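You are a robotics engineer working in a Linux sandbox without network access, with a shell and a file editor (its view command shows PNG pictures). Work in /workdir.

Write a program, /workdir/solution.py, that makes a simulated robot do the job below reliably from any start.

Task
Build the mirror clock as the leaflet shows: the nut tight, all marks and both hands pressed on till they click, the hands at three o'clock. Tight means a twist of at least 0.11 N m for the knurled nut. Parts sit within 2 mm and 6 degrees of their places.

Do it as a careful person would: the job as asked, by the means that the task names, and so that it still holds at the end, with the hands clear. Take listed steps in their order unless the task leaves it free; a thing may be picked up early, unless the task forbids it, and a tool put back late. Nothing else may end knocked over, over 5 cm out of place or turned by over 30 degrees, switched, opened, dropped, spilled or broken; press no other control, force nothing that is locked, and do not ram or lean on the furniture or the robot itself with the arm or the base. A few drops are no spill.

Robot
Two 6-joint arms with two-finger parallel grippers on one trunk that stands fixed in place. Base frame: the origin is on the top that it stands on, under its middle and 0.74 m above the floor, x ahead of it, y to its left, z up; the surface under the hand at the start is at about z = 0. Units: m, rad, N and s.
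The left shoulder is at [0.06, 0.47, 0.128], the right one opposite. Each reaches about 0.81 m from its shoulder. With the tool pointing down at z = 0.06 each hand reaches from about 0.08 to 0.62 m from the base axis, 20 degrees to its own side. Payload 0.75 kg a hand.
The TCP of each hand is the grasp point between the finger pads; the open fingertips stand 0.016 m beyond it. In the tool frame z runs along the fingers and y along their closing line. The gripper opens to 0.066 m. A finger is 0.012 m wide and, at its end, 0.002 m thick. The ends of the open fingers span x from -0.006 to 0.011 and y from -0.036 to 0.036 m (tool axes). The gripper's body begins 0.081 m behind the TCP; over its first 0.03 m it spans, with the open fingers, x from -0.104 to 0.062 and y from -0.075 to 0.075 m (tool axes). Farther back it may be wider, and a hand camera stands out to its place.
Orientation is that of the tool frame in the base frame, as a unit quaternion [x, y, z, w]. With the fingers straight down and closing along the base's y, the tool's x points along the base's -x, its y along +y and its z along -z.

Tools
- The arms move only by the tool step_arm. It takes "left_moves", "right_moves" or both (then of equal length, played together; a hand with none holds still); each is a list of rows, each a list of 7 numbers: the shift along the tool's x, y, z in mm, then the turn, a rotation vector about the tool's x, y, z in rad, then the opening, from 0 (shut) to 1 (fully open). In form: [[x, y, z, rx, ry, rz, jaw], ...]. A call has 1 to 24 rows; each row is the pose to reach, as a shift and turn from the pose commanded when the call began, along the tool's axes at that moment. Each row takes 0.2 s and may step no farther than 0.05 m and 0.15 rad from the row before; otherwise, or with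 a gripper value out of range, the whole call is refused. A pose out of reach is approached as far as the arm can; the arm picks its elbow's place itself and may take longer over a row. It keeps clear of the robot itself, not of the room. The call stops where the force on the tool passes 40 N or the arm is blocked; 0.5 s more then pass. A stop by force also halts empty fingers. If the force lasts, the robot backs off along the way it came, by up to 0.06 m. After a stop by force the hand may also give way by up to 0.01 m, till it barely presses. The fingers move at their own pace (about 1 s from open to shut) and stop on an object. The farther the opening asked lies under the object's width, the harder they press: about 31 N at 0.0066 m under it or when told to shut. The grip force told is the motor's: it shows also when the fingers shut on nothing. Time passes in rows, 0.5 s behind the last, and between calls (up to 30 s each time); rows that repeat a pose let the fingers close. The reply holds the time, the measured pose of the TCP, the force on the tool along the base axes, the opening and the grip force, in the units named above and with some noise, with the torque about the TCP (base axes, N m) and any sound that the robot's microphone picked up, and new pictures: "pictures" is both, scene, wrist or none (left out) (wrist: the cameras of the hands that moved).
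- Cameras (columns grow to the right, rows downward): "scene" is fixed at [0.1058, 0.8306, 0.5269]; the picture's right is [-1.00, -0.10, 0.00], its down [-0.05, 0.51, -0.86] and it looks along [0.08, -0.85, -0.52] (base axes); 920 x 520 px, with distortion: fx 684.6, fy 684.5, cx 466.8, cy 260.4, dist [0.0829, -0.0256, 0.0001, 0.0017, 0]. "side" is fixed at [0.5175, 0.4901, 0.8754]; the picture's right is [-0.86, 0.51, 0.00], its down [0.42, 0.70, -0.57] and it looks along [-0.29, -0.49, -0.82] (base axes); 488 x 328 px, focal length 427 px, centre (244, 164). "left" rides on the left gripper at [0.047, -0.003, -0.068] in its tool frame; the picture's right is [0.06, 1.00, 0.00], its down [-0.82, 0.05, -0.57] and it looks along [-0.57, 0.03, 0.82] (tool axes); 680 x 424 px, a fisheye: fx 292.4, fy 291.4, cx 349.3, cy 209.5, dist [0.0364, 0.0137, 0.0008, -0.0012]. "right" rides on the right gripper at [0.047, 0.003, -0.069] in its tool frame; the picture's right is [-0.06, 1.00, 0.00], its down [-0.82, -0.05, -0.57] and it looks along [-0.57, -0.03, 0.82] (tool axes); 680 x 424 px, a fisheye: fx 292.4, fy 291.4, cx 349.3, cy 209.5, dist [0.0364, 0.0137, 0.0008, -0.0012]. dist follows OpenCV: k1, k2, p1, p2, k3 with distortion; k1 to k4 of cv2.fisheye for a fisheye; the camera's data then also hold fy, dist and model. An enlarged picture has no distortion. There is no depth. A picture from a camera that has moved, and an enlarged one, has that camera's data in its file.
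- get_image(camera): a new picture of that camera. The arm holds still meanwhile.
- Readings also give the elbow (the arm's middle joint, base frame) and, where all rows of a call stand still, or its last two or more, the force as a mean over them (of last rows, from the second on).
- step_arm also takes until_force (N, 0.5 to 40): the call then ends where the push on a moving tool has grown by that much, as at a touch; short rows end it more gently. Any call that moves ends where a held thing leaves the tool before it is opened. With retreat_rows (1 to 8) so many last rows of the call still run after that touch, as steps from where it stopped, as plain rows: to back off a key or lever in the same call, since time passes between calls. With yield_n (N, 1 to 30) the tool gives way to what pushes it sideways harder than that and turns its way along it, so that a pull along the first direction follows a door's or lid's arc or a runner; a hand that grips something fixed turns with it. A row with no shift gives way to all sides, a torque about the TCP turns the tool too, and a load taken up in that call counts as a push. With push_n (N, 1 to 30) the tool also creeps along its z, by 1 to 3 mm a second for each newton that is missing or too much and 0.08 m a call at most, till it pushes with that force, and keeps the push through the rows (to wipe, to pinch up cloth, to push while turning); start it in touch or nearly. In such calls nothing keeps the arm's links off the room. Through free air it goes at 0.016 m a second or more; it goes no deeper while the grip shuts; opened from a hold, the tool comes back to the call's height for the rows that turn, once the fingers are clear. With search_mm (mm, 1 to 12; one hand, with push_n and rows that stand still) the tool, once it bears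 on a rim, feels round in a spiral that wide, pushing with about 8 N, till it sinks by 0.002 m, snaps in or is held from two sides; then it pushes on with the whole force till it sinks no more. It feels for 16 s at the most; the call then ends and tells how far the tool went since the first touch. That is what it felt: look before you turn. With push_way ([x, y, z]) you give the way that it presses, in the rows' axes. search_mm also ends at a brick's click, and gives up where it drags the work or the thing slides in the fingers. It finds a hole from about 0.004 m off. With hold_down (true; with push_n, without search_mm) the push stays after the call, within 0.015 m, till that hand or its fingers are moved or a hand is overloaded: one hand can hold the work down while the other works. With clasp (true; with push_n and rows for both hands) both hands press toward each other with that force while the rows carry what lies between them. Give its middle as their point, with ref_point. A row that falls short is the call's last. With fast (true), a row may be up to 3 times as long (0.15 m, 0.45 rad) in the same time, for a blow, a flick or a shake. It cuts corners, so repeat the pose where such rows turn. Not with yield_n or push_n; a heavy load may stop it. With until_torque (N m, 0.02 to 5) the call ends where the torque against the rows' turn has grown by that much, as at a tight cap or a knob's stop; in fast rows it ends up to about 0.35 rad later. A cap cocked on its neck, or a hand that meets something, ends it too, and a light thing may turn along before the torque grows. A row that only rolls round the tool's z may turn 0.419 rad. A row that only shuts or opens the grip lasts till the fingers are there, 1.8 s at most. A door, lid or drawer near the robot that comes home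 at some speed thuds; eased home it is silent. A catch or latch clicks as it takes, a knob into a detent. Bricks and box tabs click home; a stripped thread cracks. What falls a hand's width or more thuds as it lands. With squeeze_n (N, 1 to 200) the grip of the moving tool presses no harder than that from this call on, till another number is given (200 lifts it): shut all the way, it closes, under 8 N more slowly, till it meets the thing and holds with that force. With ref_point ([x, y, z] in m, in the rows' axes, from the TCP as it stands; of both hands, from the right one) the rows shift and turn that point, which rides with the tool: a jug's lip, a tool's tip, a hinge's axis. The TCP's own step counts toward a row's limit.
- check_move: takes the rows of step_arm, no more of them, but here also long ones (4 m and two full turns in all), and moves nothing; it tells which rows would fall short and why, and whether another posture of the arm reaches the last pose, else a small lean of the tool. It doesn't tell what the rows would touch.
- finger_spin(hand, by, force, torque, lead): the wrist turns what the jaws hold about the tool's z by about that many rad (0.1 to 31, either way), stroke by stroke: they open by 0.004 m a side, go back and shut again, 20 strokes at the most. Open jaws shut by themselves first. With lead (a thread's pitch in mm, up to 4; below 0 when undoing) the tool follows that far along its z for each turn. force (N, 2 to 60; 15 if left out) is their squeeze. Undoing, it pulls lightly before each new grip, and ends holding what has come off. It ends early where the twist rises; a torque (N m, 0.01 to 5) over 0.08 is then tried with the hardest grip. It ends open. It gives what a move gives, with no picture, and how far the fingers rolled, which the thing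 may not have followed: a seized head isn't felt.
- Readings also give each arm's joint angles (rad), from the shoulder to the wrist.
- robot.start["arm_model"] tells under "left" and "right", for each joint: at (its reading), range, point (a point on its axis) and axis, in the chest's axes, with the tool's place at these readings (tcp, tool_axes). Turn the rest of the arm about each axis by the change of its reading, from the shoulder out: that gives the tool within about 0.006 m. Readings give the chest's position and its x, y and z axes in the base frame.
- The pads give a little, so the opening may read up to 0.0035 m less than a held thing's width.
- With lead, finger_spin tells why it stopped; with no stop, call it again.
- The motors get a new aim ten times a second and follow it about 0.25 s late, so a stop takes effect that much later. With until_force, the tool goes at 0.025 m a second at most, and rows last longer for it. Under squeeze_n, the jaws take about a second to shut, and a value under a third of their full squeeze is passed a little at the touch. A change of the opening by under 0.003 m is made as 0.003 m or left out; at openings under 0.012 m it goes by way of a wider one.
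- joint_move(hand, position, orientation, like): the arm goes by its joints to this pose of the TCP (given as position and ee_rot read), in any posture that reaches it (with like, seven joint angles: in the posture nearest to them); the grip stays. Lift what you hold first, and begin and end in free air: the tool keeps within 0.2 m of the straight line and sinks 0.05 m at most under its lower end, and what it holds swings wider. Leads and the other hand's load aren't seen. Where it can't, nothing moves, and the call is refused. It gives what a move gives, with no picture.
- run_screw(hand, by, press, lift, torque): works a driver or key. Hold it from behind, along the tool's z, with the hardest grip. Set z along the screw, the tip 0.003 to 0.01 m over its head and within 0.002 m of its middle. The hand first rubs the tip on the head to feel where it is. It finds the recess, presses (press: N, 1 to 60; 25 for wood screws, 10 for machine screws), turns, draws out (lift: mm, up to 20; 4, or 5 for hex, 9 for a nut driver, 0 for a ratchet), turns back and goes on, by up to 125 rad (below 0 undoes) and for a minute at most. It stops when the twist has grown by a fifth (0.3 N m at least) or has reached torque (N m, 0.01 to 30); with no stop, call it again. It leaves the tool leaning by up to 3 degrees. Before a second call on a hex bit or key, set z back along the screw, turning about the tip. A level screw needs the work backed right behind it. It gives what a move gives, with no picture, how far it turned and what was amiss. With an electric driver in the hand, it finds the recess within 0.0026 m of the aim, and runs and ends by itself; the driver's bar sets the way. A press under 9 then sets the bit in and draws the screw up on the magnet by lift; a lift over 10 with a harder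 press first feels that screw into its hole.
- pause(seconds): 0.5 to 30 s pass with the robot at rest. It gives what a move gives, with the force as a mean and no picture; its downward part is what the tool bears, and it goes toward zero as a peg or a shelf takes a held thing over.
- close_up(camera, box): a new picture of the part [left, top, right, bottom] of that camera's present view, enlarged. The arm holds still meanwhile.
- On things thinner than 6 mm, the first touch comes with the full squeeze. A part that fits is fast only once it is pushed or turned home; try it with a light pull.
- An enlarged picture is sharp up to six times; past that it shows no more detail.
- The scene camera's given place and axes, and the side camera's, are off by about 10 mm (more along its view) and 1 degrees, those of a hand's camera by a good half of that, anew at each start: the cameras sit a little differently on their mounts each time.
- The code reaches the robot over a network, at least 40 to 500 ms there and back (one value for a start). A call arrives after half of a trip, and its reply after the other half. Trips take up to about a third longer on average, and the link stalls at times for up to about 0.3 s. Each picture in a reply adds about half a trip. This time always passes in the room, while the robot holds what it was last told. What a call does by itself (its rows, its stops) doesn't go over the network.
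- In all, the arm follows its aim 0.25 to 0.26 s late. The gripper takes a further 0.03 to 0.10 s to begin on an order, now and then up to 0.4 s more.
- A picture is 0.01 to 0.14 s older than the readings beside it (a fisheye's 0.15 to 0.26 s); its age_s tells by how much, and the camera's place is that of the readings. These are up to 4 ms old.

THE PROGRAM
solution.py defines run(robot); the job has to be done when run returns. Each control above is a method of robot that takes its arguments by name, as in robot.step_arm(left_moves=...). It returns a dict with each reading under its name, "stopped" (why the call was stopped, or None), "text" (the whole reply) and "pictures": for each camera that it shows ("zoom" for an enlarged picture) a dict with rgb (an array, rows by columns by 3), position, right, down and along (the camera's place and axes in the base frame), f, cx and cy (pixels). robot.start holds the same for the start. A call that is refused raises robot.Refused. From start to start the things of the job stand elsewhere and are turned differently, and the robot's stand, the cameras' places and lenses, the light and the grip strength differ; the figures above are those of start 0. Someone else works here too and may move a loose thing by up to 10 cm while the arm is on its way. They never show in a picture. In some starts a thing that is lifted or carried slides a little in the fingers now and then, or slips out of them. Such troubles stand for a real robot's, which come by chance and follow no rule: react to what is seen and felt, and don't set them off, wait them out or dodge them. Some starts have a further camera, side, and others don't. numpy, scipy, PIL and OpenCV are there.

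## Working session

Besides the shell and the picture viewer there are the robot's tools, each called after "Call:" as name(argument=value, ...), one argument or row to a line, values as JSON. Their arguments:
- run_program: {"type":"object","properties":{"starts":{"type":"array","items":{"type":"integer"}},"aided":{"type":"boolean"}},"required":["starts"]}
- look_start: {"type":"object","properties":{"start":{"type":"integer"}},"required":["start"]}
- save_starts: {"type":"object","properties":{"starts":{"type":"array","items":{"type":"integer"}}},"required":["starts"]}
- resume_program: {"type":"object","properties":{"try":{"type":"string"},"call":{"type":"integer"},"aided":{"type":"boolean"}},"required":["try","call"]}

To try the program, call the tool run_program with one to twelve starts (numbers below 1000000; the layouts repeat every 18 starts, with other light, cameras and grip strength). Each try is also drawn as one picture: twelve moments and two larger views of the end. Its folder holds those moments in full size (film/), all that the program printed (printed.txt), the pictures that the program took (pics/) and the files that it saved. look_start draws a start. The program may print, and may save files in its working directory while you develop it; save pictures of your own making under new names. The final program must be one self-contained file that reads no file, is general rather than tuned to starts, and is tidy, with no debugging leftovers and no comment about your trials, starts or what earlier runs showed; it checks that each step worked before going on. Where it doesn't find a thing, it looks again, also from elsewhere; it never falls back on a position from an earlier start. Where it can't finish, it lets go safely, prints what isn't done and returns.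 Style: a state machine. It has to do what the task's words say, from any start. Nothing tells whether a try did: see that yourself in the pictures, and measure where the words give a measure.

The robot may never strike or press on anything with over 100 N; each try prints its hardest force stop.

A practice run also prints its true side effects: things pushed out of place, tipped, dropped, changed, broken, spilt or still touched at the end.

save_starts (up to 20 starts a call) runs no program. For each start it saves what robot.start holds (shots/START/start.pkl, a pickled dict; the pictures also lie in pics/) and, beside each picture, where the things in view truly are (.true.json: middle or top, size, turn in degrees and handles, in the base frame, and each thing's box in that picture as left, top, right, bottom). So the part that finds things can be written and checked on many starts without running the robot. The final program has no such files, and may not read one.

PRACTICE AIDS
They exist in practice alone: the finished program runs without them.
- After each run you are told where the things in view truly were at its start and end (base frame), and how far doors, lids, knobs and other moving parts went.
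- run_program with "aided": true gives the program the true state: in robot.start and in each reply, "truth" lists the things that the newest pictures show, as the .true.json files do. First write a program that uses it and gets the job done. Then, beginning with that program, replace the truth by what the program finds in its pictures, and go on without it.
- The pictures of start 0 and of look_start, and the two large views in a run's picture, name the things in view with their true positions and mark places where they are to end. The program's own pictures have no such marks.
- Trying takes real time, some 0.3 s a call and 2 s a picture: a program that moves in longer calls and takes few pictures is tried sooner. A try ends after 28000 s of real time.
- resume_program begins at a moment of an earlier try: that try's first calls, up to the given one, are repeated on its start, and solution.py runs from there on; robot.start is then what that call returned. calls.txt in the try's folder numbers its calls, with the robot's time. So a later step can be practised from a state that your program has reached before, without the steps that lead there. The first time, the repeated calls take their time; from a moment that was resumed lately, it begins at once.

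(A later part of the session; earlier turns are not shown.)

```bash
cd /workdir && cat src/f_parts.py src/c_chain.py
```

```text
# ---------------------------------------------------------------- the parts and how they look
# Part frame: origin in the middle of the underside (of a hand's hub), z up, x along a hand's blade or to a lobe.

MAT_Z = 0.008
ROUND = np.pi / 18  # the step in which round parts are turned


def turned(*levels, count=32, phase=0.0):
    """The corners of a solid of revolution, given as (radius, height) levels."""
    return np.concatenate([ring(radius, z, count, phase) for radius, z in levels])


def blade(half_outline):
    return np.array([(x, side * y, z) for x, y in half_outline for side in (-1, 1) for z in (0.8, 2.8)])


def postures(tilts, ways, turns):
    """Orientations to try: each tilt toward each of several ways, with each turn about the part's own axis."""
    return np.array([rot_z(way) @ rot_y(np.radians(tilt)) @ rot_z(turn - way)
                     for tilt in tilts
                     for way in (np.arange(ways) * 2 * np.pi / ways if tilt % 180 else [0])
                     for turn in (np.add(turns, way) if tilt == 90 else turns)])


class Kind:
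    """A kind of part, sizes in millimetres: convex solids, inlays of another colour on top, and rims seen on top."""

    def __init__(self, name, colour, solids, inlays, rims, symmetry, orientations, width, tips):
        self.name, self.colour, self.orientations = name, colour, orientations
        self.solids, self.inlays, self.rims = ([0.001 * np.asarray(x) for x in group] for group in (solids, inlays, rims))
        self.corners = np.concatenate(self.solids)
        self.height = self.corners[:, 2].max()
        self.middle = np.array([0, 0, self.height / 2])
        self.centre = (self.corners.min(0) + self.corners.max(0)) / 2
        self.radius = np.linalg.norm(self.corners - self.centre, axis=1).max()
        self.turns = np.array([pose(rot_z(a)) for a in np.arange(0, 6.28, symmetry)])  # those that leave it the same
        self.is_mark, self.is_hand = name.endswith('mark'), name.endswith('hand')
        skews = (0.15, 0.3, 0.45) if self.is_hand else (0.2,) if symmetry > ROUND else ()
        self.skews = [pose(rot_z(a)) for a in (0, *np.outer(skews, [1, -1]).ravel())]  # those by which it may be off
        self.width = 0.001 * width  # between the fingers, which close along its y
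        self.tips = 0.001 * tips  # how high above its underside the fingertips take it
        self.cloud = np.r_[self.corners[::3], np.linspace(self.middle, self.corners[self.corners[:, 0].argmax()], 12)]


def round_mark(colour):
    return Kind(colour + ' mark', colour, [turned((10.4, 0), (11, 0.6), (11, 15.1), (10.1, 16))], [ring(4.6, 16, 32)], [],
                ROUND, postures((0, 20, 40, 90, 180), 18, [0]), 22, 8)


def clock_hand(name, colour, hub, stem, leaf, rims):
    return Kind(name, colour, [turned((7, 0), (8, 1), *hub), blade(stem), blade(leaf)], [], rims,
                2 * np.pi, postures([0], 1, np.radians(np.arange(0, 360, 3))), 16.5, 3.5)


YELLOW, GREEN = round_mark('yellow'), round_mark('green')
RED = Kind('red mark', 'red', [turned((13.3, 0), (14.15, 0.6), (14.15, 15.4), (13.3, 16), count=4, phase=np.pi / 4)],
           [ring(5.65, 16, 4, np.pi / 4)], [], np.pi / 2,
           postures((0, 20, 40, 90, 180), 18, np.radians(np.arange(0, 90, 10))), 20, 8)
ROSETTE = Kind('rosette', 'orange', [turned((22.3, 0), (23, 0.7), (23, 9.2))]
               + [turned((5.9, 0), (6.63, 0.7), (6.63, 9.3), (6, 10), count=16) + lobe for lobe in ring(21.1, 0, 10)],
               [ring(2.6, 10, 12) + dot for dot in ring(22.15, 0, 10)], [], np.pi / 5,
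               postures((0, 15), 12, np.radians(np.arange(0, 36, 4))), 52.3, 3.5)
NUT = Kind('nut', 'yellow', [turned((12.2, 0), (12.8, 0.7), (12.8, 8.4), (12.05, 9.2))], [],
           [ring(5.27, 9.2, 32), ring(12.05, 9.2, 32)], ROUND, postures((0, 20, 40, 90), 12, [0]), 25, 3.5)
HOUR_HAND = clock_hand('hour hand', 'white', [(8, 9.7), (7.7, 10)], [(6, 3), (32.7, 1.93)],
                       [(31.7, 1.93), (37, 4.4), (42.9, 6.5), (48.7, 5.75), (56, 0.5)], [ring(2.55, 10, 24)])
MINUTE_HAND = clock_hand('minute hand', 'yellow', [(8.05, 10), (7.5, 10.5), (5, 12), (1.5, 13)], [(6, 3.1), (57.8, 1.87)],
                         [(56.8, 1.87), (61.9, 3.33), (67.5, 4.62), (73, 3.9), (80, 0.5)], [])
KINDS = [RED, YELLOW, GREEN, ROSETTE, NUT, HOUR_HAND, MINUTE_HAND]


def tones(rgb, blur):
    """Per pixel: red over green, green over blue and brightness, as logarithms."""
    c = np.log(cv2.GaussianBlur(rgb.astype(np.float32), (0, 0), blur) + 8)
    return np.dstack([c[..., 0] - c[..., 1], c[..., 1] - c[..., 2], c[..., 1]])


def colour_masks(picture):
    """For each colour of part, the pixels that have it."""
    red, yellow, light = np.moveaxis(tones(picture.rgb, 0.6 if picture.fisheye else 1.5), -1, 0)
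    wood = (red > -0.05) & (red < 0.42) & (yellow > 0.08) & (yellow < 0.62) & (light > 4)
    red_0, yellow_0, light_0 = ([np.median(x[wood]) for x in (red, yellow, light)] if wood.mean() > 0.05 else (0.2, 0.3, 4.9))
    warm = red - red_0 - 0.55 * (yellow - yellow_0)
    return {'red': (warm > 0.17) & (yellow > -0.1) & (yellow < 0.12 + 0.3 * red) & (light > 2.7),
            'orange': (warm > 0.08) & (yellow > 0.2 + 0.3 * red) & (red > red_0 + 0.18) & (light > 3.3),
            'green': (warm < -0.25) & (red < red_0 - 0.2) & (yellow > 0.02) & (light > 3.2),
            'yellow': (warm < -0.06) & (yellow > yellow_0 + 0.24) & (red > -0.12) & (light > 3.3),
            'white': (yellow + red < 0.45 * (yellow_0 + red_0) - 0.02) & (yellow + red > -0.22) & (light > light_0 - 0.15)}


class Blob:
    """A patch of one colour, measured as if it lay on the table, or on the dial where it is seen against that."""

    def __init__(self, colour, contour, picture, camera, dial):
        self.colour, self.contour = colour, contour
        off_axis = norm(picture.on_plane(camera, contour, dial[2, 3] + 0.006).mean(0)[:2] - dial[:2, 3])
        radii = np.linalg.norm(picture.on_plane(camera, contour, dial[2, 3]) - dial[:3, 3], axis=1)
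        self.on_rim = np.mean(np.abs(radii - DIAL_RADIUS) < 0.012) > 0.65
        z = dial[2, 3] + 0.006 if off_axis < DIAL_RADIUS else MAT_Z + 0.006
        self.outline = picture.on_plane(camera, contour, z)
        flat = self.outline[:, :2].astype(np.float32)
        (x, y), sides, _ = cv2.minAreaRect(flat)
        self.place = np.array([x, y, z])
        self.distance = norm(self.place - camera[:3, 3])
        self.area, self.length, self.width = cv2.contourArea(flat), max(sides), min(sides)
        self.whole = bool(picture.inside(contour, 3).all())

    def kinds(self):
        """The kinds of part that it may be."""
        def fits(kind):
            if kind.is_hand:
                return 0.7 < self.length / np.ptp(kind.corners[:, 0]) < 1.4 and self.width < 0.034 and self.area > 150e-6
            if kind is ROSETTE:
                return 0.04 < self.length < 0.085 and self.area > 500e-6
            return 0.017 < self.length < 0.05 and self.width > 0.011 and self.area > 150e-6
        return [kind for kind in KINDS if kind.colour == self.colour and fits(kind)]


def stands_out(blob, picture, mask):
    """Whether a blob is filled with its colour, and is no mere shine on the table or a piece of the dial's white rim."""
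    x, y, width, height = cv2.boundingRect(blob.contour.astype(np.int32))
    gap = 1.5 if picture.fisheye else 5
    window = np.s_[max(y - 15, 0):y + height + 15, max(x - 15, 0):x + width + 15]
    inside = cv2.fillPoly(np.zeros_like(mask), [blob.contour.astype(np.int32)], 1)[window]
    if mask[window][inside > 0].mean() < 0.55:
        return False
    if blob.colour != 'white':
        return True
    tone, outside = tones(picture.rgb[window], 0.6), cv2.distanceTransform(1 - inside, cv2.DIST_L2, 3)
    steps = tone[(outside > gap) & (outside < 2.7 * gap)] - np.median(tone[inside > 0], 0)
    return np.percentile(np.linalg.norm(steps, axis=1), 25) > 0.12 and not blob.on_rim


def find_blobs(picture, camera, dial):
    """The patches that may be parts."""
    blobs = []
    size = 3 if picture.fisheye else 9
    for colour, mask in colour_masks(picture).items():
        mask = cv2.morphologyEx(mask.astype(np.uint8), cv2.MORPH_CLOSE, np.ones((size, size), np.uint8))
        if not picture.fisheye:
            mask = cv2.morphologyEx(mask, cv2.MORPH_OPEN, np.ones((5, 5), np.uint8))
        found = [Blob(colour, contour[:, 0].astype(float), picture, camera, dial)
                 for contour in cv2.findContours(mask, cv2.RETR_EXTERNAL, cv2.CHAIN_APPROX_NONE)[0]
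                 if cv2.contourArea(contour) > 4 * size * size]
        blobs += [blob for blob in found if blob.kinds() and stands_out(blob, picture, mask)]
    return blobs


def guess_poses(kind, blob, picture, camera, count):
    """The poses, in the camera's frame, whose outline best matches a blob's; the first is upright, no two are alike."""
    rays = picture.rays(blob.contour)
    aim = turn_between(UP, rays.mean(0))
    rays = rays @ aim
    ways = ring(1, 0, 36)[:, :2]
    seen = (rays[:, :2] / rays[:, 2:] @ ways.T).max(0)
    distance = blob.distance
    orientations = camera[:3, :3].T @ kind.orientations
    corners = (kind.corners - kind.centre) @ np.swapaxes(aim.T @ orientations, 1, 2)
    reach = (corners[..., :2] / (distance + corners[..., 2:]) @ ways.T).max(1)
    basis = np.concatenate([reach[..., None], np.broadcast_to(ways, (len(reach), 36, 2))], -1)
    solution = np.linalg.pinv(basis) @ seen
    miss = distance * np.std(np.einsum('kij,kj->ki', basis, solution) - seen, axis=1)
    places = np.c_[solution[:, 1:], np.ones(len(miss))] @ aim.T * (distance / solution[:, :1]) - orientations @ kind.centre
    poses = []
    order = np.argsort(miss + 0.001 * np.abs(solution[:, 0] - 1))
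    for k in [order[kind.orientations[order, 2, 2] > 0.99][0], *order]:
        if all(T[:3, 2] @ orientations[k, :, 2] < (0.985 if kind is ROSETTE else 0.88) or (kind.is_hand and T[:3, 0] @ orientations[k, :, 0] < 0)
               for T in poses):
            poses.append(pose(orientations[k], places[k]))
            if len(poses) == count:
                break
    return poses


def behind_fingers(points, eye, width):
    """Which points of the hand frame the fingers hide from the eye."""
    p = points[:, None] + np.linspace(0.01, 0.5, 50)[:, None] * (eye - points)[:, None]
    x, y, z = p[..., 0], np.abs(p[..., 1]) - width / 2, p[..., 2]
    return ((z > -0.001) & (y > 0.0012) & (y < 0.003 + 0.5 * z) & (x > -0.0066 - 0.3 * z) & (x < 0.0062 + 0.2 * z)).any(1)


class Fitter:
    """Fits parts to the edges of one close picture. Poses are in the camera's frame."""

    def __init__(self, picture, mount, width):
        self.picture, self.mount, self.width = picture, mount, width
        self.tones = tones(picture.rgb, 1.0)
        bins = np.clip((self.tones - [-1.6, -1.6, 2.0]) / [0.1, 0.1, 0.25], 0, [35, 43, 15]).astype(int)
        self.bins = np.ravel_multi_index(np.moveaxis(bins, -1, 0), (36, 44, 16))

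    def pixels(self, T, points):
        return self.picture.project(apply(T, points))

    def faces_camera(self, kind, T):
        return T[:3, 2] @ unit(apply(T, 2 * kind.middle)) < -0.25

    def scale(self, kind, T):
        """Pixels per metre at the part."""
        return self.picture.f[0] / apply(T, kind.middle)[2]

    def likeness(self, kind, T):
        """How much each pixel is coloured like the part rather than like what is round it, from 0 to 1."""
        body, inlay = np.zeros((2, *self.bins.shape), np.uint8)
        for solid in kind.solids:
            cv2.fillConvexPoly(body, cv2.convexHull(np.round(self.pixels(T, solid)).astype(np.int32)), 1)
        for curve in (kind.inlays if self.faces_camera(kind, T) else []):
            cv2.fillPoly(inlay, [np.round(self.pixels(T, curve)).astype(np.int32)], 1)
        body[inlay > 0] = 0
        gap = 0.0006 * self.scale(kind, T)
        inside = cv2.distanceTransform(body, cv2.DIST_L2, 3) > gap
        outside = cv2.distanceTransform(1 - body, cv2.DIST_L2, 3)
        shares = []
        for region in (inside, (outside > gap) & (outside < 10 * gap)):
            counts = np.bincount(self.bins[region], minlength=36 * 44 * 16).reshape(36, 44, 16) / max(region.sum(), 1)
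            shares.append(gaussian_filter(counts, (0.6, 0.6, 0.8)).ravel() + 1e-6)
        return (shares[0] / (shares[0] + shares[1])).astype(np.float32)[self.bins]

    def outline(self, kind, T):
        """Visible points of the part's edges, their normals away from its colour, and whether the colour changes there."""
        curves = []
        for solid in kind.solids:
            pixels = self.pixels(T, solid).astype(np.float32)
            order = cv2.convexHull(pixels, returnPoints=False)[:, 0]
            curves.append((solid[order], pixels[order], 1))
        hulls = [pixels for _, pixels, _ in curves]
        if self.faces_camera(kind, T):
            curves += [(curve, self.pixels(T, curve), -1) for curve in kind.inlays]
            curves += [(curve, self.pixels(T, curve), 0) for curve in kind.rims]
        spacing = 0.0009 * self.scale(kind, T)
        result = []
        for points, pixels, sense in curves:
            sides = np.roll(pixels, -1, 0) - pixels
            ends = np.r_[0, np.cumsum(np.linalg.norm(sides, axis=1))]
            along = np.interp(np.arange(spacing / 2, ends[-1], spacing), ends, np.arange(len(ends)))
            k, share = along.astype(int) % len(points), along[:, None] % 1
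            here = pixels[k] + share * sides[k]
            normals = unit(sides[k])[:, ::-1] * [1, -1]
            normals *= (sense or 1) * np.sign(((here - pixels.mean(0)) * normals).sum(1))[:, None]
            free = np.array([sense < 1 or all(hull is pixels or cv2.pointPolygonTest(hull, tuple(map(float, u)), True) < -2
                                              for hull in hulls) for u in here], bool)
            spots = points[k] + share * (np.roll(points, -1, 0) - points)[k]
            result.append(np.c_[spots, normals, np.full(len(k), abs(sense))][free])
        result = np.concatenate(result)
        shown = self.picture.inside(self.pixels(T, result[:, :3]), 4)
        shown &= ~behind_fingers(apply(self.mount @ T, result[:, :3]), self.mount[:3, 3], self.width)
        return result[shown, :3], result[shown, 3:5], result[shown, 5] > 0

    def edges(self, likeness, pixels, normals, coloured, reach):
        """For each point, how far along its normal the best edge lies, and how strong that edge is."""
        steps = np.arange(-int(reach) - 3, int(reach) + 4)
        line = pixels[:, None] + steps[:, None] * normals[:, None]

        def change(values):
            return values[:, :-4] + values[:, 1:-3] - values[:, 3:-1] - values[:, 4:]
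        contrast = np.linalg.norm(change(sample(self.tones, line)) * [1, 1, 0.7], axis=-1) / 2
        contrast = contrast / (contrast + 0.2)
        fall = change(sample(likeness, line)) / 2
        strength = np.where(coloured[:, None], contrast * np.clip(0.3 + fall, 0.05, 1), 0.7 * contrast)
        k = 1 + np.argmax((strength * np.exp(-0.4 * (steps[2:-2] / reach) ** 2))[:, 1:-1], 1)
        before, best, after = (strength[np.arange(len(k)), k + d] for d in (-1, 0, 1))
        return steps[2:-2][k] + np.clip(0.5 * (before - after) / np.minimum(before + after - 2 * best, -1e-6), -1, 1), best

    def refine(self, kind, T, leash, reaches=(0.002, 0.0012, 0.0007, 0.0004)):
        """The part's pose near T, and the share of its edges that the picture bears out."""
        for reach in reaches:
            points, normals, coloured = self.outline(kind, T)
            if len(points) < 20:
                return T, 0.0
            scale, pixels = self.scale(kind, T), self.pixels(T, points)
            shift, strength = self.edges(self.likeness(kind, T), pixels, normals, coloured, max(3.0, reach * scale))
            seen, weight = pixels + shift[:, None] * normals, np.minimum(strength / 0.3, 1) / (0.25 * reach * scale)

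            def moved(x):
                return T @ pose(p=kind.middle) @ twist(x * SMALL) @ pose(p=-kind.middle)
            x = fit(lambda x: ((self.pixels(moved(x), points) - seen) * normals).sum(1) * weight,
                    lambda x: np.r_[leash(moved(x)), x / 20], np.zeros(6), 2)[0]
            T = moved(x)
        miss = ((self.pixels(T, points) - seen) * normals).sum(1) / scale
        return T, float(np.mean(np.minimum(strength / 0.25, 1) * np.exp(-0.5 * (miss / (0.0004 if kind is NUT else 0.00022)) ** 2)))

    def shows_mirror(self, kind, T):
        """Whether the top of a mark at that pose has a patch in its middle that is not of the mark's colour."""
        def tint(radii):
            points = np.concatenate([ring(radius, kind.height, 16) for radius in radii])
            return sample(self.tones, self.pixels(T, points))[:, :2]
        body = np.median(tint((0.0082, 0.009)), 0)
        return np.percentile(np.linalg.norm(tint((0.001, 0.002, 0.003, 0.0036)) - body, axis=1), 70) > 0.3 * norm(body)


def flipped(kind, T):
    return T @ pose(p=kind.middle) @ pose(rot_x(np.pi)) @ pose(p=-kind.middle)


def foot_of(kind, T):
    return float(apply(T, kind.corners)[:, 2].min())


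def recognise(fitter, camera, blob, levels):
    """The kind and the pose in the base frame that explain a blob best, and how well; the part rests on one of the levels."""
    best = None, None, 0.0
    for kind in blob.kinds():
        def rests(T):
            return np.array([min(foot_of(kind, camera @ T) - levels, key=abs) / 0.001])

        def keeps(axis, give):
            return lambda T: np.r_[rests(T), np.cross(T[:3, 2], axis) / give]
        for k, guess in enumerate(guess_poses(kind, blob, fitter.picture, camera, 2 if kind.is_hand else 6)):
            if kind.is_mark and guess[:3, 2] @ guess[:3, 3] > 0:
                guess = flipped(kind, guess)
            T, _ = fitter.refine(kind, guess, keeps(guess[:3, 2], 0.05 if k else 0.003), (0.0035, 0.002, 0.0012))
            if kind.is_mark and not fitter.shows_mirror(kind, T):
                T = flipped(kind, T)
            T, score = fitter.refine(kind, T, keeps(guess[:3, 2], 1 if k else 0.003), (0.001, 0.0007, 0.0004))
            score -= 0.08 * (k > 0) + 0.03 * max(abs(rests(T)[0]) - 2.5, 0)
            if kind is NUT and tilt_of(camera @ T) > np.pi / 2:
                T = flipped(kind, T)
            if score > best[2]:
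                best = kind, camera @ T, score
    return best


# ---------------------------------------------------------------- arm kinematics
# Hand frame: origin midway between the fingertips, z up along the fingers, y along their closing line,
# x away from the camera. Fingers that point straight down have no tilt in it.

JOINTS = [0, 1, 3, 4, 5, 6]
HAND = pose(DOWN, [0.003, 0, 0.016])


class Chain:
    """The six turning joints of one arm, from the robot's own model."""

    def __init__(self, start, side):
        model = start['arm_model'][side]
        chest = pose(np.array(start['chest axes']).T, start['chest position'])
        self.at = np.array(model['at'])[JOINTS]
        self.range = np.array(model['range'])[JOINTS]
        self.points = apply(chest, np.array(model['point'])[JOINTS])
        self.axes = unit(np.array(model['axis'])[JOINTS] @ chest[:3, :3].T)
        u, _, vt = np.linalg.svd(np.array(model['tool_axes']).T)
        self.hand = chest @ pose(u @ vt, model['tcp']) @ HAND
        self.shoulder = self.points[1]
        self.screws = np.zeros((6, 4, 4))
        self.screws[:, :3, :3] = np.cross(np.eye(3), self.axes[:, None])
        self.screws[:, :3, 3] = np.cross(self.points, self.axes)

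    def links(self, q):
        """How each link has moved from the model's posture; q may hold many postures."""
        angle = (np.asarray(q) - self.at)[..., None, None]
        moves = np.eye(4) + np.sin(angle) * self.screws + (1 - np.cos(angle)) * (self.screws @ self.screws)
        for k in range(1, 6):
            moves[..., k, :, :] = moves[..., k - 1, :, :] @ moves[..., k, :, :]
        return moves

    def forward(self, q):
        return self.links(q)[..., 5, :, :] @ self.hand

    def jacobian(self, q):
        moves = self.links(q)
        hand = moves[5] @ self.hand
        axes = np.einsum('kij,kj->ki', moves[:, :3, :3], self.axes)
        points = np.einsum('kij,kj->ki', moves[:, :3, :3], self.points) + moves[:, :3, 3]
        return hand, np.r_[np.cross(axes, hand[:3, 3] - points).T, axes.T]

    def bearing(self, point):
        return float(np.arctan2(point[1] - self.shoulder[1], point[0] - self.shoulder[0]))

    def span(self, point):
        return norm((np.asarray(point) - self.shoulder)[:2])

    def heading(self, hand):
        """The hand's yaw as counted from the direction in which the arm points."""
        return wrap(yaw_of(hand) - self.bearing(hand[:3, 3]))

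    def solve(self, goal, q=None):
        """Joint angles that put the hand at the goal, or None."""
        if q is None:
            q = self.at.copy()
            q[0] += self.axes[0, 2] * wrap(self.bearing(goal[:3, 3]) - self.bearing(self.hand[:3, 3]))
            q[5] += self.axes[5, 2] * (self.heading(goal) - self.heading(self.hand))
        q = np.array(q, float)
        for _ in range(60):
            hand, J = self.jacobian(q)
            miss = np.r_[goal[:3, 3] - hand[:3, 3], rotvec(goal[:3, :3] @ hand[:3, :3].T)]
            if np.abs(miss).max() < 1e-6:
                return q
            step = np.linalg.solve(J.T @ J + 1e-6 * np.eye(6), J.T @ miss)
            q += step * min(1.0, 0.4 / np.abs(step).max())
        return None

    def between(self, a, b, share):
        """The pose that far along an arc round the shoulder from pose a to pose b."""
        def parts(T):
            p = T[:3, 3]
            lean = rot_z(-yaw_of(T)) @ rotvec(turn_between(UP, T[:3, 2]))
            return np.r_[self.bearing(p), self.span(p), p[2], self.heading(T), lean]
        first, last = parts(a), parts(b)
        last[0] = first[0] + wrap(last[0] - first[0])
        bearing, span, z, heading, *lean = first + share * (last - first)
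        return pose(rot_z(bearing + heading) @ rot(lean),
                    [self.shoulder[0] + span * np.cos(bearing), self.shoulder[1] + span * np.sin(bearing), z])
```

```bash
cd /workdir && cat src/g_plan.py src/a_geometry.py
```

```text
# ---------------------------------------------------------------- planning

WRIST = np.array([0.003, 0, 0.216])  # in the hand frame
VIEW = pose(p=[-0.012, 0, 0.05])  # from a grasp to where the hand looks at it
TALL = 1.0
LEANS = np.array([pose(rot_y(a)) for a in np.linspace(-0.6, 0.6, 13)])
YAWS = np.array([pose(rot_z(a)) for a in np.arange(24) * np.pi / 12])
CRUISE, OVER_FOOT = 0.09, 0.14  # the least height of a longer move, and of any move near the arm's foot
SPARE = 0.013  # by how much the fingers open beyond a part


def hand_points(opening):
    """Points on the gripper in the hand frame; all but the fingers' are set low to leave them more room."""
    fingers = [lattice([-0.0065 - 0.3 * z, 0.0055 + 0.2 * z],
                       np.outer([-1, 1], [opening / 2, min(opening / 2 + 0.002 + 0.5 * z, 0.075)]).ravel(), [z])
               for z in (0, 0.005, 0.01, 0.018, 0.028, 0.04, 0.055)]
    rail = lattice([-0.03, 0, 0.03], np.linspace(-0.078, 0.078, 7), [0.075])
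    bracket = lattice(np.linspace(0.03, 0.11, 4), [-0.03, 0, 0.03], [0.088, 0.14])
    camera = lattice([-0.065, -0.045, -0.025], [-0.025, 0, 0.025], [0.062])
    return np.concatenate([*fingers, rail, bracket, camera, ring(0.035, 0, 8) + WRIST])


class Relief:
    """A height map of what stands on the table, made of convex shapes: each is some points and its top."""

    STEP, CORNER, SHAPE = 0.002, np.array([-0.3, -0.8]), (800, 550)
    TIGHT, WIDE = 0.002, 0.012

    def __init__(self, shapes):
        heights = np.zeros(self.SHAPE, np.float32)
        for points, top in sorted(shapes, key=lambda shape: shape[1]):
            cv2.fillConvexPoly(heights, cv2.convexHull(self.cells(points)), float(top))
        self.maps = {margin: cv2.dilate(heights, cv2.getStructuringElement(cv2.MORPH_ELLIPSE, (size, size)))
                     for margin in (self.TIGHT, self.WIDE) for size in [2 * round(margin / self.STEP) + 1]}

    def cells(self, points):
        cells = np.round((points[..., :2] - self.CORNER) / self.STEP)
        return np.clip(cells, 0, np.array(self.SHAPE[::-1]) - 1).astype(np.int32)

    def rise(self, points, margin):
        """How far each set of points has to rise to clear all low things, and whether a tall one is in its way."""
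        cells = self.cells(points)
        heights = self.maps[margin][cells[..., 1], cells[..., 0]]
        return (np.where(heights < TALL, heights, 0) - points[..., 2]).max(-1), (heights >= TALL).any(-1)

    def crowding(self, arm, hands, points):
        """The cost of how near to other things the hand, with these points, and the forearm come in each pose."""
        wrist = (hands[:, :3, :3] @ WRIST + hands[:, :3, 3])[:, None]
        back = (arm.chain.shoulder - wrist) * [1, 1, 0]
        along = wrist + np.linspace(0, 1, 10)[:, None] * (back - 0.12 * unit(back))
        aside = 0.035 * np.cross(UP, unit(back))
        points = np.concatenate([points @ np.swapaxes(hands[:, :3, :3], 1, 2) + hands[:, None, :3, 3],
                                 along + aside, along - aside], 1)
        (tight, blocked), (wide, close) = self.rise(points, self.TIGHT), self.rise(points, self.WIDE)
        return np.where(blocked, np.inf, (tight > 0) * (40 + 2000 * tight) + 3 * (wide > 0) + 5 * close)

    def cost(self, arm, hands, points, steepest=np.pi):
        """How awkward and how crowded each hand pose is; infinite where it cannot be had or leans more than `steepest`."""
        wrist = hands[..., :3, :3] @ WRIST + hands[..., :3, 3] - arm.chain.shoulder
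        reach = np.linalg.norm(wrist + 0.03 * UP, axis=-1)
        tilt = np.arccos(np.clip(hands[..., 2, 2], -1, 1))
        heading = wrap(np.arctan2(hands[..., 1, 0], hands[..., 0, 0]) - np.arctan2(wrist[..., 1], wrist[..., 0]))
        costs = (tilt / 0.3) ** 2 + (heading / 1.5) ** 2 + (np.maximum(reach - 0.55, 0) / 0.025) ** 2
        possible = (reach < 0.597) & (np.abs(heading) < 2.85) & (tilt < steepest)
        costs[possible] += self.crowding(arm, hands[possible], points) + cramping(arm, hands[possible], points)
        return np.where(possible, costs, np.inf)


def cramping(arm, hands, points):
    """The cost of how near the hand, with these points, comes to the room that the robot keeps round the arm's foot."""
    points = points @ np.swapaxes(hands[:, :3, :3], 1, 2) + hands[:, None, :3, 3]
    room = np.interp(points[..., 2], [0, 0.115, 0.145], [0.1, 0.088, 0.05])
    depth = (room - np.linalg.norm(points[..., :2] - arm.chain.shoulder[:2], axis=-1)).max(-1, initial=-1)
    return np.where(depth < 0.028, (np.maximum(depth + 0.02, 0) / 0.006) ** 2, np.inf)


def cheapest(arm, hands, costs, opening, approach=()):
    """The index of the cheapest hand pose that the arm can take, by way of the approach's poses from it; or None."""
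    for k in np.argsort(costs)[:min(60, np.isfinite(costs).sum())]:
        if arm.can_take([*(hands[k] @ T for T in approach), hands[k]], opening):
            return k
    return None


def plan_view(arm, relief, point, dislike):
    """A pose from which the hand looks at the point; dislike(rays) is the cost of the directions toward the camera."""
    hands = (pose(p=point) @ YAWS[:, None] @ LEANS[::2] @ VIEW).reshape(-1, 4, 4)
    hands, extra = np.r_[hands, hands @ pose(p=[-0.012, 0, 0.05])], np.repeat([0, 8], len(hands))
    rays = unit((hands @ arm.mount)[:, :3, 3] - point)
    k = cheapest(arm, hands, relief.cost(arm, hands, hand_points(FULL_OPENING)) + dislike(rays) + extra, FULL_OPENING)
    if k is None:
        raise Trouble('no pose to look from')
    return hands[k]


def grasps(arm, kind, part, floor):
    """Hand poses that take the part, the width between the fingers in each, and the cost of how poorly each holds it."""
    depth = 0.004 if kind.is_mark else 0.003
    ways = [(turn[:3, 1], [0, 0, kind.tips + depth], kind.width, 0) for turn in kind.turns]
    if kind.is_hand:
        ways.append((-ways[0][0], *ways[0][1:]))
    if kind.is_mark:
        ways += [(sense * UP, kind.middle, kind.height, 0) for sense in (-1, 1)]
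    if kind.is_mark or kind is NUT:  # close by the arm's foot, there may be only one way to get at it
        outward, aside = rot_z(arm.chain.bearing(part[:3, 3])).T[:2] @ part[:3, :3]
        ways.append((aside, kind.middle + 0.003 * outward, np.ptp(kind.corners @ aside), 30))
    tips = lattice([-0.005, 0.005], [-(kind.width + SPARE) / 2, (kind.width + SPARE) / 2], [0])
    hands, widths, costs = [], [], []
    for axis, point, width, cost in ways:
        across = part[:3, :3] @ axis
        if abs(across[2]) < 0.45:
            up = unit(UP - across[2] * across)
            leaning = pose(np.c_[np.cross(across, up), across, up], apply(part, point)) @ LEANS @ pose(p=-depth * UP)
            lift = np.maximum(floor + 0.0025 - (leaning[:, 2, :3] @ tips.T).min(1) - leaning[:, 2, 3], 0) / leaning[:, 2, 2]
            leaning[:, :3, 3] += lift[:, None] * leaning[:, :3, 2]
            hands.append(leaning)
            widths += [width] * len(lift)
            costs.append(cost + (lift / 0.0015) ** 2 + (across[2] / 0.12) ** 2)
    if not hands:
        raise Trouble(f'the {kind.name} lies so that it cannot be taken')
    return np.concatenate(hands), np.array(widths), np.concatenate(costs)


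def seating(arm, relief, kind, seat, helds):
    """For each way of holding the part and each of its turns: the hand pose that seats it, and its cost."""
    hands = seat @ kind.turns @ inv(helds)[:, None]
    return hands, relief.cost(arm, lifted(hands, 0.003), hand_points(kind.width + SPARE), 0.42)


def landing(kind, helds):
    """For each way of holding the part and each lean of the hand: the cost of how it lands when it is let go."""
    tilt = np.arccos(np.clip((LEANS @ helds[:, None])[..., 2, 2], -1, 1))
    lying = np.where((np.abs(tilt - np.pi / 2) < 0.42) & kind.is_mark, 30 + ((tilt - np.pi / 2) / 0.2) ** 2, np.inf)
    return np.where(tilt < 0.65, (tilt / 0.22) ** 2, lying)


def plan_grasp(arm, relief, kind, part, seat, shunned):
    """The hand pose that takes the part so that it can be seated, or else set down well; the width it takes, and its cost."""
    foot = foot_of(kind, part)
    on_edge = 0.1 < tilt_of(part) < 1.2 and foot < MAT_Z / 2
    hands, widths, costs = grasps(arm, kind, part, foot + on_edge * (MAT_Z - 0.001))
    helds = inv(hands) @ part
    direct = seating(arm, relief, kind, seat, helds)[1].min(1)
    indirect = 12 + (landing(kind, helds) + (np.arccos(LEANS[:, 2, 2]) / 0.3) ** 2).min(1)
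    costs += (relief.cost(arm, hands, hand_points(kind.width + SPARE)) + np.minimum(direct, indirect)
              + relief.crowding(arm, hands @ VIEW, hand_points(FULL_OPENING)))
    if kind is ROSETTE:
        costs += (helds[:, 0, 2] / 0.1) ** 2
    for hand in shunned:
        costs += 15 * (np.einsum('kij,ij->k', hands[:, :3, :3], hand[:3, :3]) > 1 + 2 * np.cos(0.35))
    k = cheapest(arm, hands, costs, kind.width + SPARE, [VIEW])
    return (None, None, np.inf) if k is None else (hands[k], widths[k], costs[k])


def plan_seating(arm, relief, kind, seat, held):
    """The hand pose in which the held part sits at its seat, or None if there is no good one."""
    hands, costs = (x[0] for x in seating(arm, relief, kind, seat, held[None]))
    k = cheapest(arm, hands, costs + 0.1 * np.linalg.norm(hands[:, :3, :3] - arm.hand[:3, :3], axis=(1, 2)), arm.width)
    return None if k is None else hands[k]


def plan_spot(arm, relief, kind, held, dial, next_arm):
    """A hand pose in which the held part rests on the dial's free face, where the next arm can take it."""
    parts = LEANS @ held
    leans = LEANS.copy()
    leans[:, :2, 3] = -(parts[:, :3, :3] @ kind.middle + parts[:, :3, 3])[:, :2]
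    leans[:, 2, 3] = [-foot_of(kind, part) for part in parts]
    spots = np.array([pose(p=p) for p in apply(dial, np.r_[ring(0.046, 0, 12), ring(0.058, 0, 12)])])
    hands = spots[:, None, None] @ YAWS[:, None] @ leans
    far = np.array([max(next_arm.chain.span(spot[:3, 3]) - 0.45, 0) / 0.04 for spot in spots])
    points = np.r_[hand_points(arm.width + SPARE), apply(held, kind.cloud)]
    costs = relief.cost(arm, lifted(hands, 0.002), points) + landing(kind, held[None])[0] + far[:, None, None] ** 2
    hands = hands.reshape(-1, 4, 4)
    k = cheapest(arm, hands, costs.ravel() + 0.1 * np.linalg.norm(hands[:, :3, :3] - arm.hand[:3, :3], axis=(1, 2)), arm.width)
    if k is None:
        raise Trouble(f'no place to set the {kind.name} down')
    return hands[k]


def plan_path(arm, relief, goal, points):
    """Poses by which the hand, with these points, gets to the goal: over low things, and round tall ones."""
    chain, start = arm.chain, arm.hand
    if near(start, goal, 0.008, 0.15):
        return []
    free = [*(chain.shoulder + rot_z(-0.75 * arm.sign) @ [0.3, 0, 0])[:2], 0.1]
    turned_to = [pose(rot_z(chain.bearing(free) - chain.bearing(T[:3, 3])) @ T[:3, :3], free) for T in (start, goal)]
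    best = None
    for stops in ([], turned_to[1:], turned_to[:1], turned_to):
        poses = [start]
        for a, b in zip([start, *stops], [*stops, goal]):
            count = 1 + int(max(norm(a[:3, 3] - b[:3, 3]) / 0.025, abs(chain.heading(a) - chain.heading(b)) / 0.13))
            poses += [chain.between(a, b, (k + 1) / count) for k in range(count)]
        crowding = relief.crowding(arm, lifted(np.array(poses), 0.5), points)
        faults = np.minimum(crowding / 50, 2).sum() + 0.5 * len(stops)
        if best is None or faults < best[0]:
            best = faults, poses
        if faults < 0.5:
            break
    poses = best[1]
    needs = np.array([max(T[2, 3] + max(relief.rise(apply(T, points), relief.WIDE)[0] + 0.01, 0),
                          OVER_FOOT * (chain.span(T[:3, 3]) < NEAR_FOOT)) for T in poses])
    needs = np.max([needs, np.r_[needs[1:], 0], np.r_[0, needs[:-1]]], 0).clip(CRUISE * (not near(start, goal, 0.08, np.pi)))
    heights = np.minimum(np.maximum.accumulate(needs), np.maximum.accumulate(needs[::-1])[::-1])
    poses = [lifted(T, z - T[2, 3]) for T, z in zip(poses, heights)]
    return [T for T in poses if arm.posture(T) is not None]
import re
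from collections import Counter
from contextlib import suppress

import cv2
import numpy as np
from scipy.ndimage import gaussian_filter
from scipy.spatial.transform import Rotation

# ---------------------------------------------------------------- geometry

UP = np.array([0.0, 0.0, 1.0])
DOWN = np.diag([-1.0, 1.0, -1.0])
SMALL = np.repeat([0.001, 0.01], 3)  # a twist's natural units


def rot(vector):
    return cv2.Rodrigues(np.asarray(vector, float).reshape(3, 1))[0]


def rotvec(matrix):
    return Rotation.from_matrix(matrix).as_rotvec()


def rot_x(a):
    return rot([a, 0, 0])


def rot_y(a):
    return rot([0, a, 0])


def rot_z(a):
    return rot([0, 0, a])


def norm(v):
    return float(np.linalg.norm(v))


def unit(v):
    v = np.asarray(v, float)
    return v / np.maximum(np.linalg.norm(v, axis=-1, keepdims=True), 1e-12)


def wrap(angle, period=2 * np.pi):
    return (angle + period / 2) % period - period / 2


def pose(R=np.eye(3), p=(0, 0, 0)):
    T = np.eye(4)
    T[:3, :3], T[:3, 3] = R, p
    return T


def inv(T):
    return np.linalg.inv(T)


def lifted(T, height):
    return pose(p=height * UP) @ T


def near(a, b, distance, angle):
    return norm(a[:3, 3] - b[:3, 3]) < distance and norm(rotvec(a[:3, :3].T @ b[:3, :3])) < angle


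def apply(T, points):
    return np.asarray(points, float) @ T[:3, :3].T + T[:3, 3]


def twist(x):
    """The pose made of a shift x[:3] and a rotation vector x[3:]."""
    return pose(rot(x[3:6]), x[:3])


def untwist(T):
    return np.r_[T[:3, 3], rotvec(T[:3, :3])]


def turn_between(a, b):
    """The least rotation that takes direction a to direction b."""
    a, b = unit(a), unit(b)
    axis = np.cross(a, b)
    if norm(axis) < 1e-9:
        return np.eye(3) if a @ b > 0 else rot(np.pi * unit(np.cross(a, [0.6, 0.8, 0.01])))
    return rot(unit(axis) * np.arctan2(norm(axis), a @ b))


def tilt_of(T):
    return float(np.arccos(np.clip(T[2, 2], -1, 1)))


def yaw_of(T):
    R = turn_between(T[:3, 2], UP) @ T[:3, :3]
    return float(np.arctan2(R[1, 0], R[0, 0]))


def ring(radius, z, count, phase=0.0):
    a = phase + np.arange(count) * 2 * np.pi / count
    return np.c_[radius * np.cos(a), radius * np.sin(a), np.full(count, z)]


def lattice(xs, ys, zs):
    return np.stack(np.meshgrid(xs, ys, zs), -1).reshape(-1, 3)


def fit(misses, leash, x, rounds=4):
    """Robust least squares. Misses count less as they grow past 1; the leash counts in full.

    Both are functions of x, whose entries should be of the order of 1. Gives x, the misses and x's covariance.
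    """
    x = np.array(x, float)
    steps = 1e-4 * np.eye(len(x))
    for _ in range(rounds):
        r, s = misses(x), leash(x)
        J = np.array([misses(x + d) - r for d in steps]).T / 1e-4
        K = np.array([leash(x + d) - s for d in steps]).T / 1e-4
        step = np.zeros(len(x))
        for k in range(4):
            left = r + J @ step
            width = max(1.0, 1.5 * float(np.median(np.abs(left)))) if len(r) else 1.0
            w = 1 / (width ** 2 + left ** 2)
            H = J.T @ (w[:, None] * J) + K.T @ K + 1e-9 * np.eye(len(x))
            step = -np.linalg.solve(H, J.T @ (w * r) + K.T @ s)
        x += step
        if np.abs(step).max() < 2e-3:
            break
    return x, misses(x), np.linalg.inv(H)


def sample(image, pixels):
    """The image's values between pixels."""
    u = np.clip(pixels[..., 0], 0, image.shape[1] - 1.001)
    v = np.clip(pixels[..., 1], 0, image.shape[0] - 1.001)
    x, y = u.astype(int), v.astype(int)
    a, b = u - x, v - y
    if image.ndim == 3:
        a, b = a[..., None], b[..., None]
    return ((image[y, x] * (1 - a) + image[y, x + 1] * a) * (1 - b)
            + (image[y + 1, x] * (1 - a) + image[y + 1, x + 1] * a) * b)


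class Picture:
    """A picture with its lens. `read` is the camera's pose as the robot reads it."""

    def __init__(self, data):
        self.rgb = np.ascontiguousarray(data['rgb'])
        self.height, self.width = self.rgb.shape[:2]
        self.f = np.array([data['f'], data.get('fy', data['f'])], float)
        self.c = np.array([data['cx'], data['cy']], float)
        self.fisheye = data.get('model') == 'fisheye'
        self.dist = np.asarray(data.get('dist', np.zeros(5)), float)
        u, _, vt = np.linalg.svd(np.c_[data['right'], data['down'], data['along']])
        self.read = pose(u @ vt, data['position'])

    def project(self, points):
        """Pixels of points given in the camera's frame."""
        p = np.asarray(points, float)
        k = self.dist
        if self.fisheye:
            r = np.maximum(np.hypot(p[..., 0], p[..., 1]), 1e-12)
            t = np.minimum(np.arctan2(r, p[..., 2]), 1.7)
            s = t * t
            xy = p[..., :2] * (t * (1 + s * (k[0] + s * (k[1] + s * (k[2] + s * k[3])))) / r)[..., None]
        else:
            xy = p[..., :2] / np.maximum(p[..., 2:], 1e-4)
            if k.any():
                x, y = xy[..., 0], xy[..., 1]
                s = np.minimum(x * x + y * y, 1.5)
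                g = 1 + s * (k[0] + s * (k[1] + s * k[4]))
                xy = np.stack([x * g + 2 * k[2] * x * y + k[3] * (s + 2 * x * x),
                               y * g + 2 * k[3] * x * y + k[2] * (s + 2 * y * y)], -1)
        return xy * self.f + self.c

    def rays(self, pixels):
        """Unit rays, in the camera's frame, through pixels."""
        xy = (np.asarray(pixels, float).reshape(-1, 2) - self.c) / self.f
        k = self.dist
        if self.fisheye:
            d = np.maximum(np.hypot(xy[:, 0], xy[:, 1]), 1e-12)
            t = d.copy()
            for _ in range(8):
                s = t * t
                t = d / (1 + s * (k[0] + s * (k[1] + s * (k[2] + s * k[3]))))
            return np.c_[xy * (np.sin(t) / d)[:, None], np.cos(t)]
        if k.any():
            xy = cv2.undistortPoints(xy[:, None], np.eye(3), k)[:, 0]
        return unit(np.c_[xy, np.ones(len(xy))])

    def inside(self, pixels, margin=0.0):
        u, v = pixels[..., 0], pixels[..., 1]
        ok = (u >= margin) & (v >= margin) & (u <= self.width - 1 - margin) & (v <= self.height - 1 - margin)
        if self.fisheye:
            ok &= np.hypot(u - self.c[0], v - self.c[1]) < 1.16 * self.f[0] - margin
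        return ok

    def on_plane(self, camera, pixels, z):
        """Where the rays through pixels meet the level z, for a camera at that pose."""
        d = self.rays(pixels) @ camera[:3, :3].T
        return camera[:3, 3] + d * ((z - camera[2, 3]) / np.minimum(d[:, 2], -1e-3))[:, None]
```

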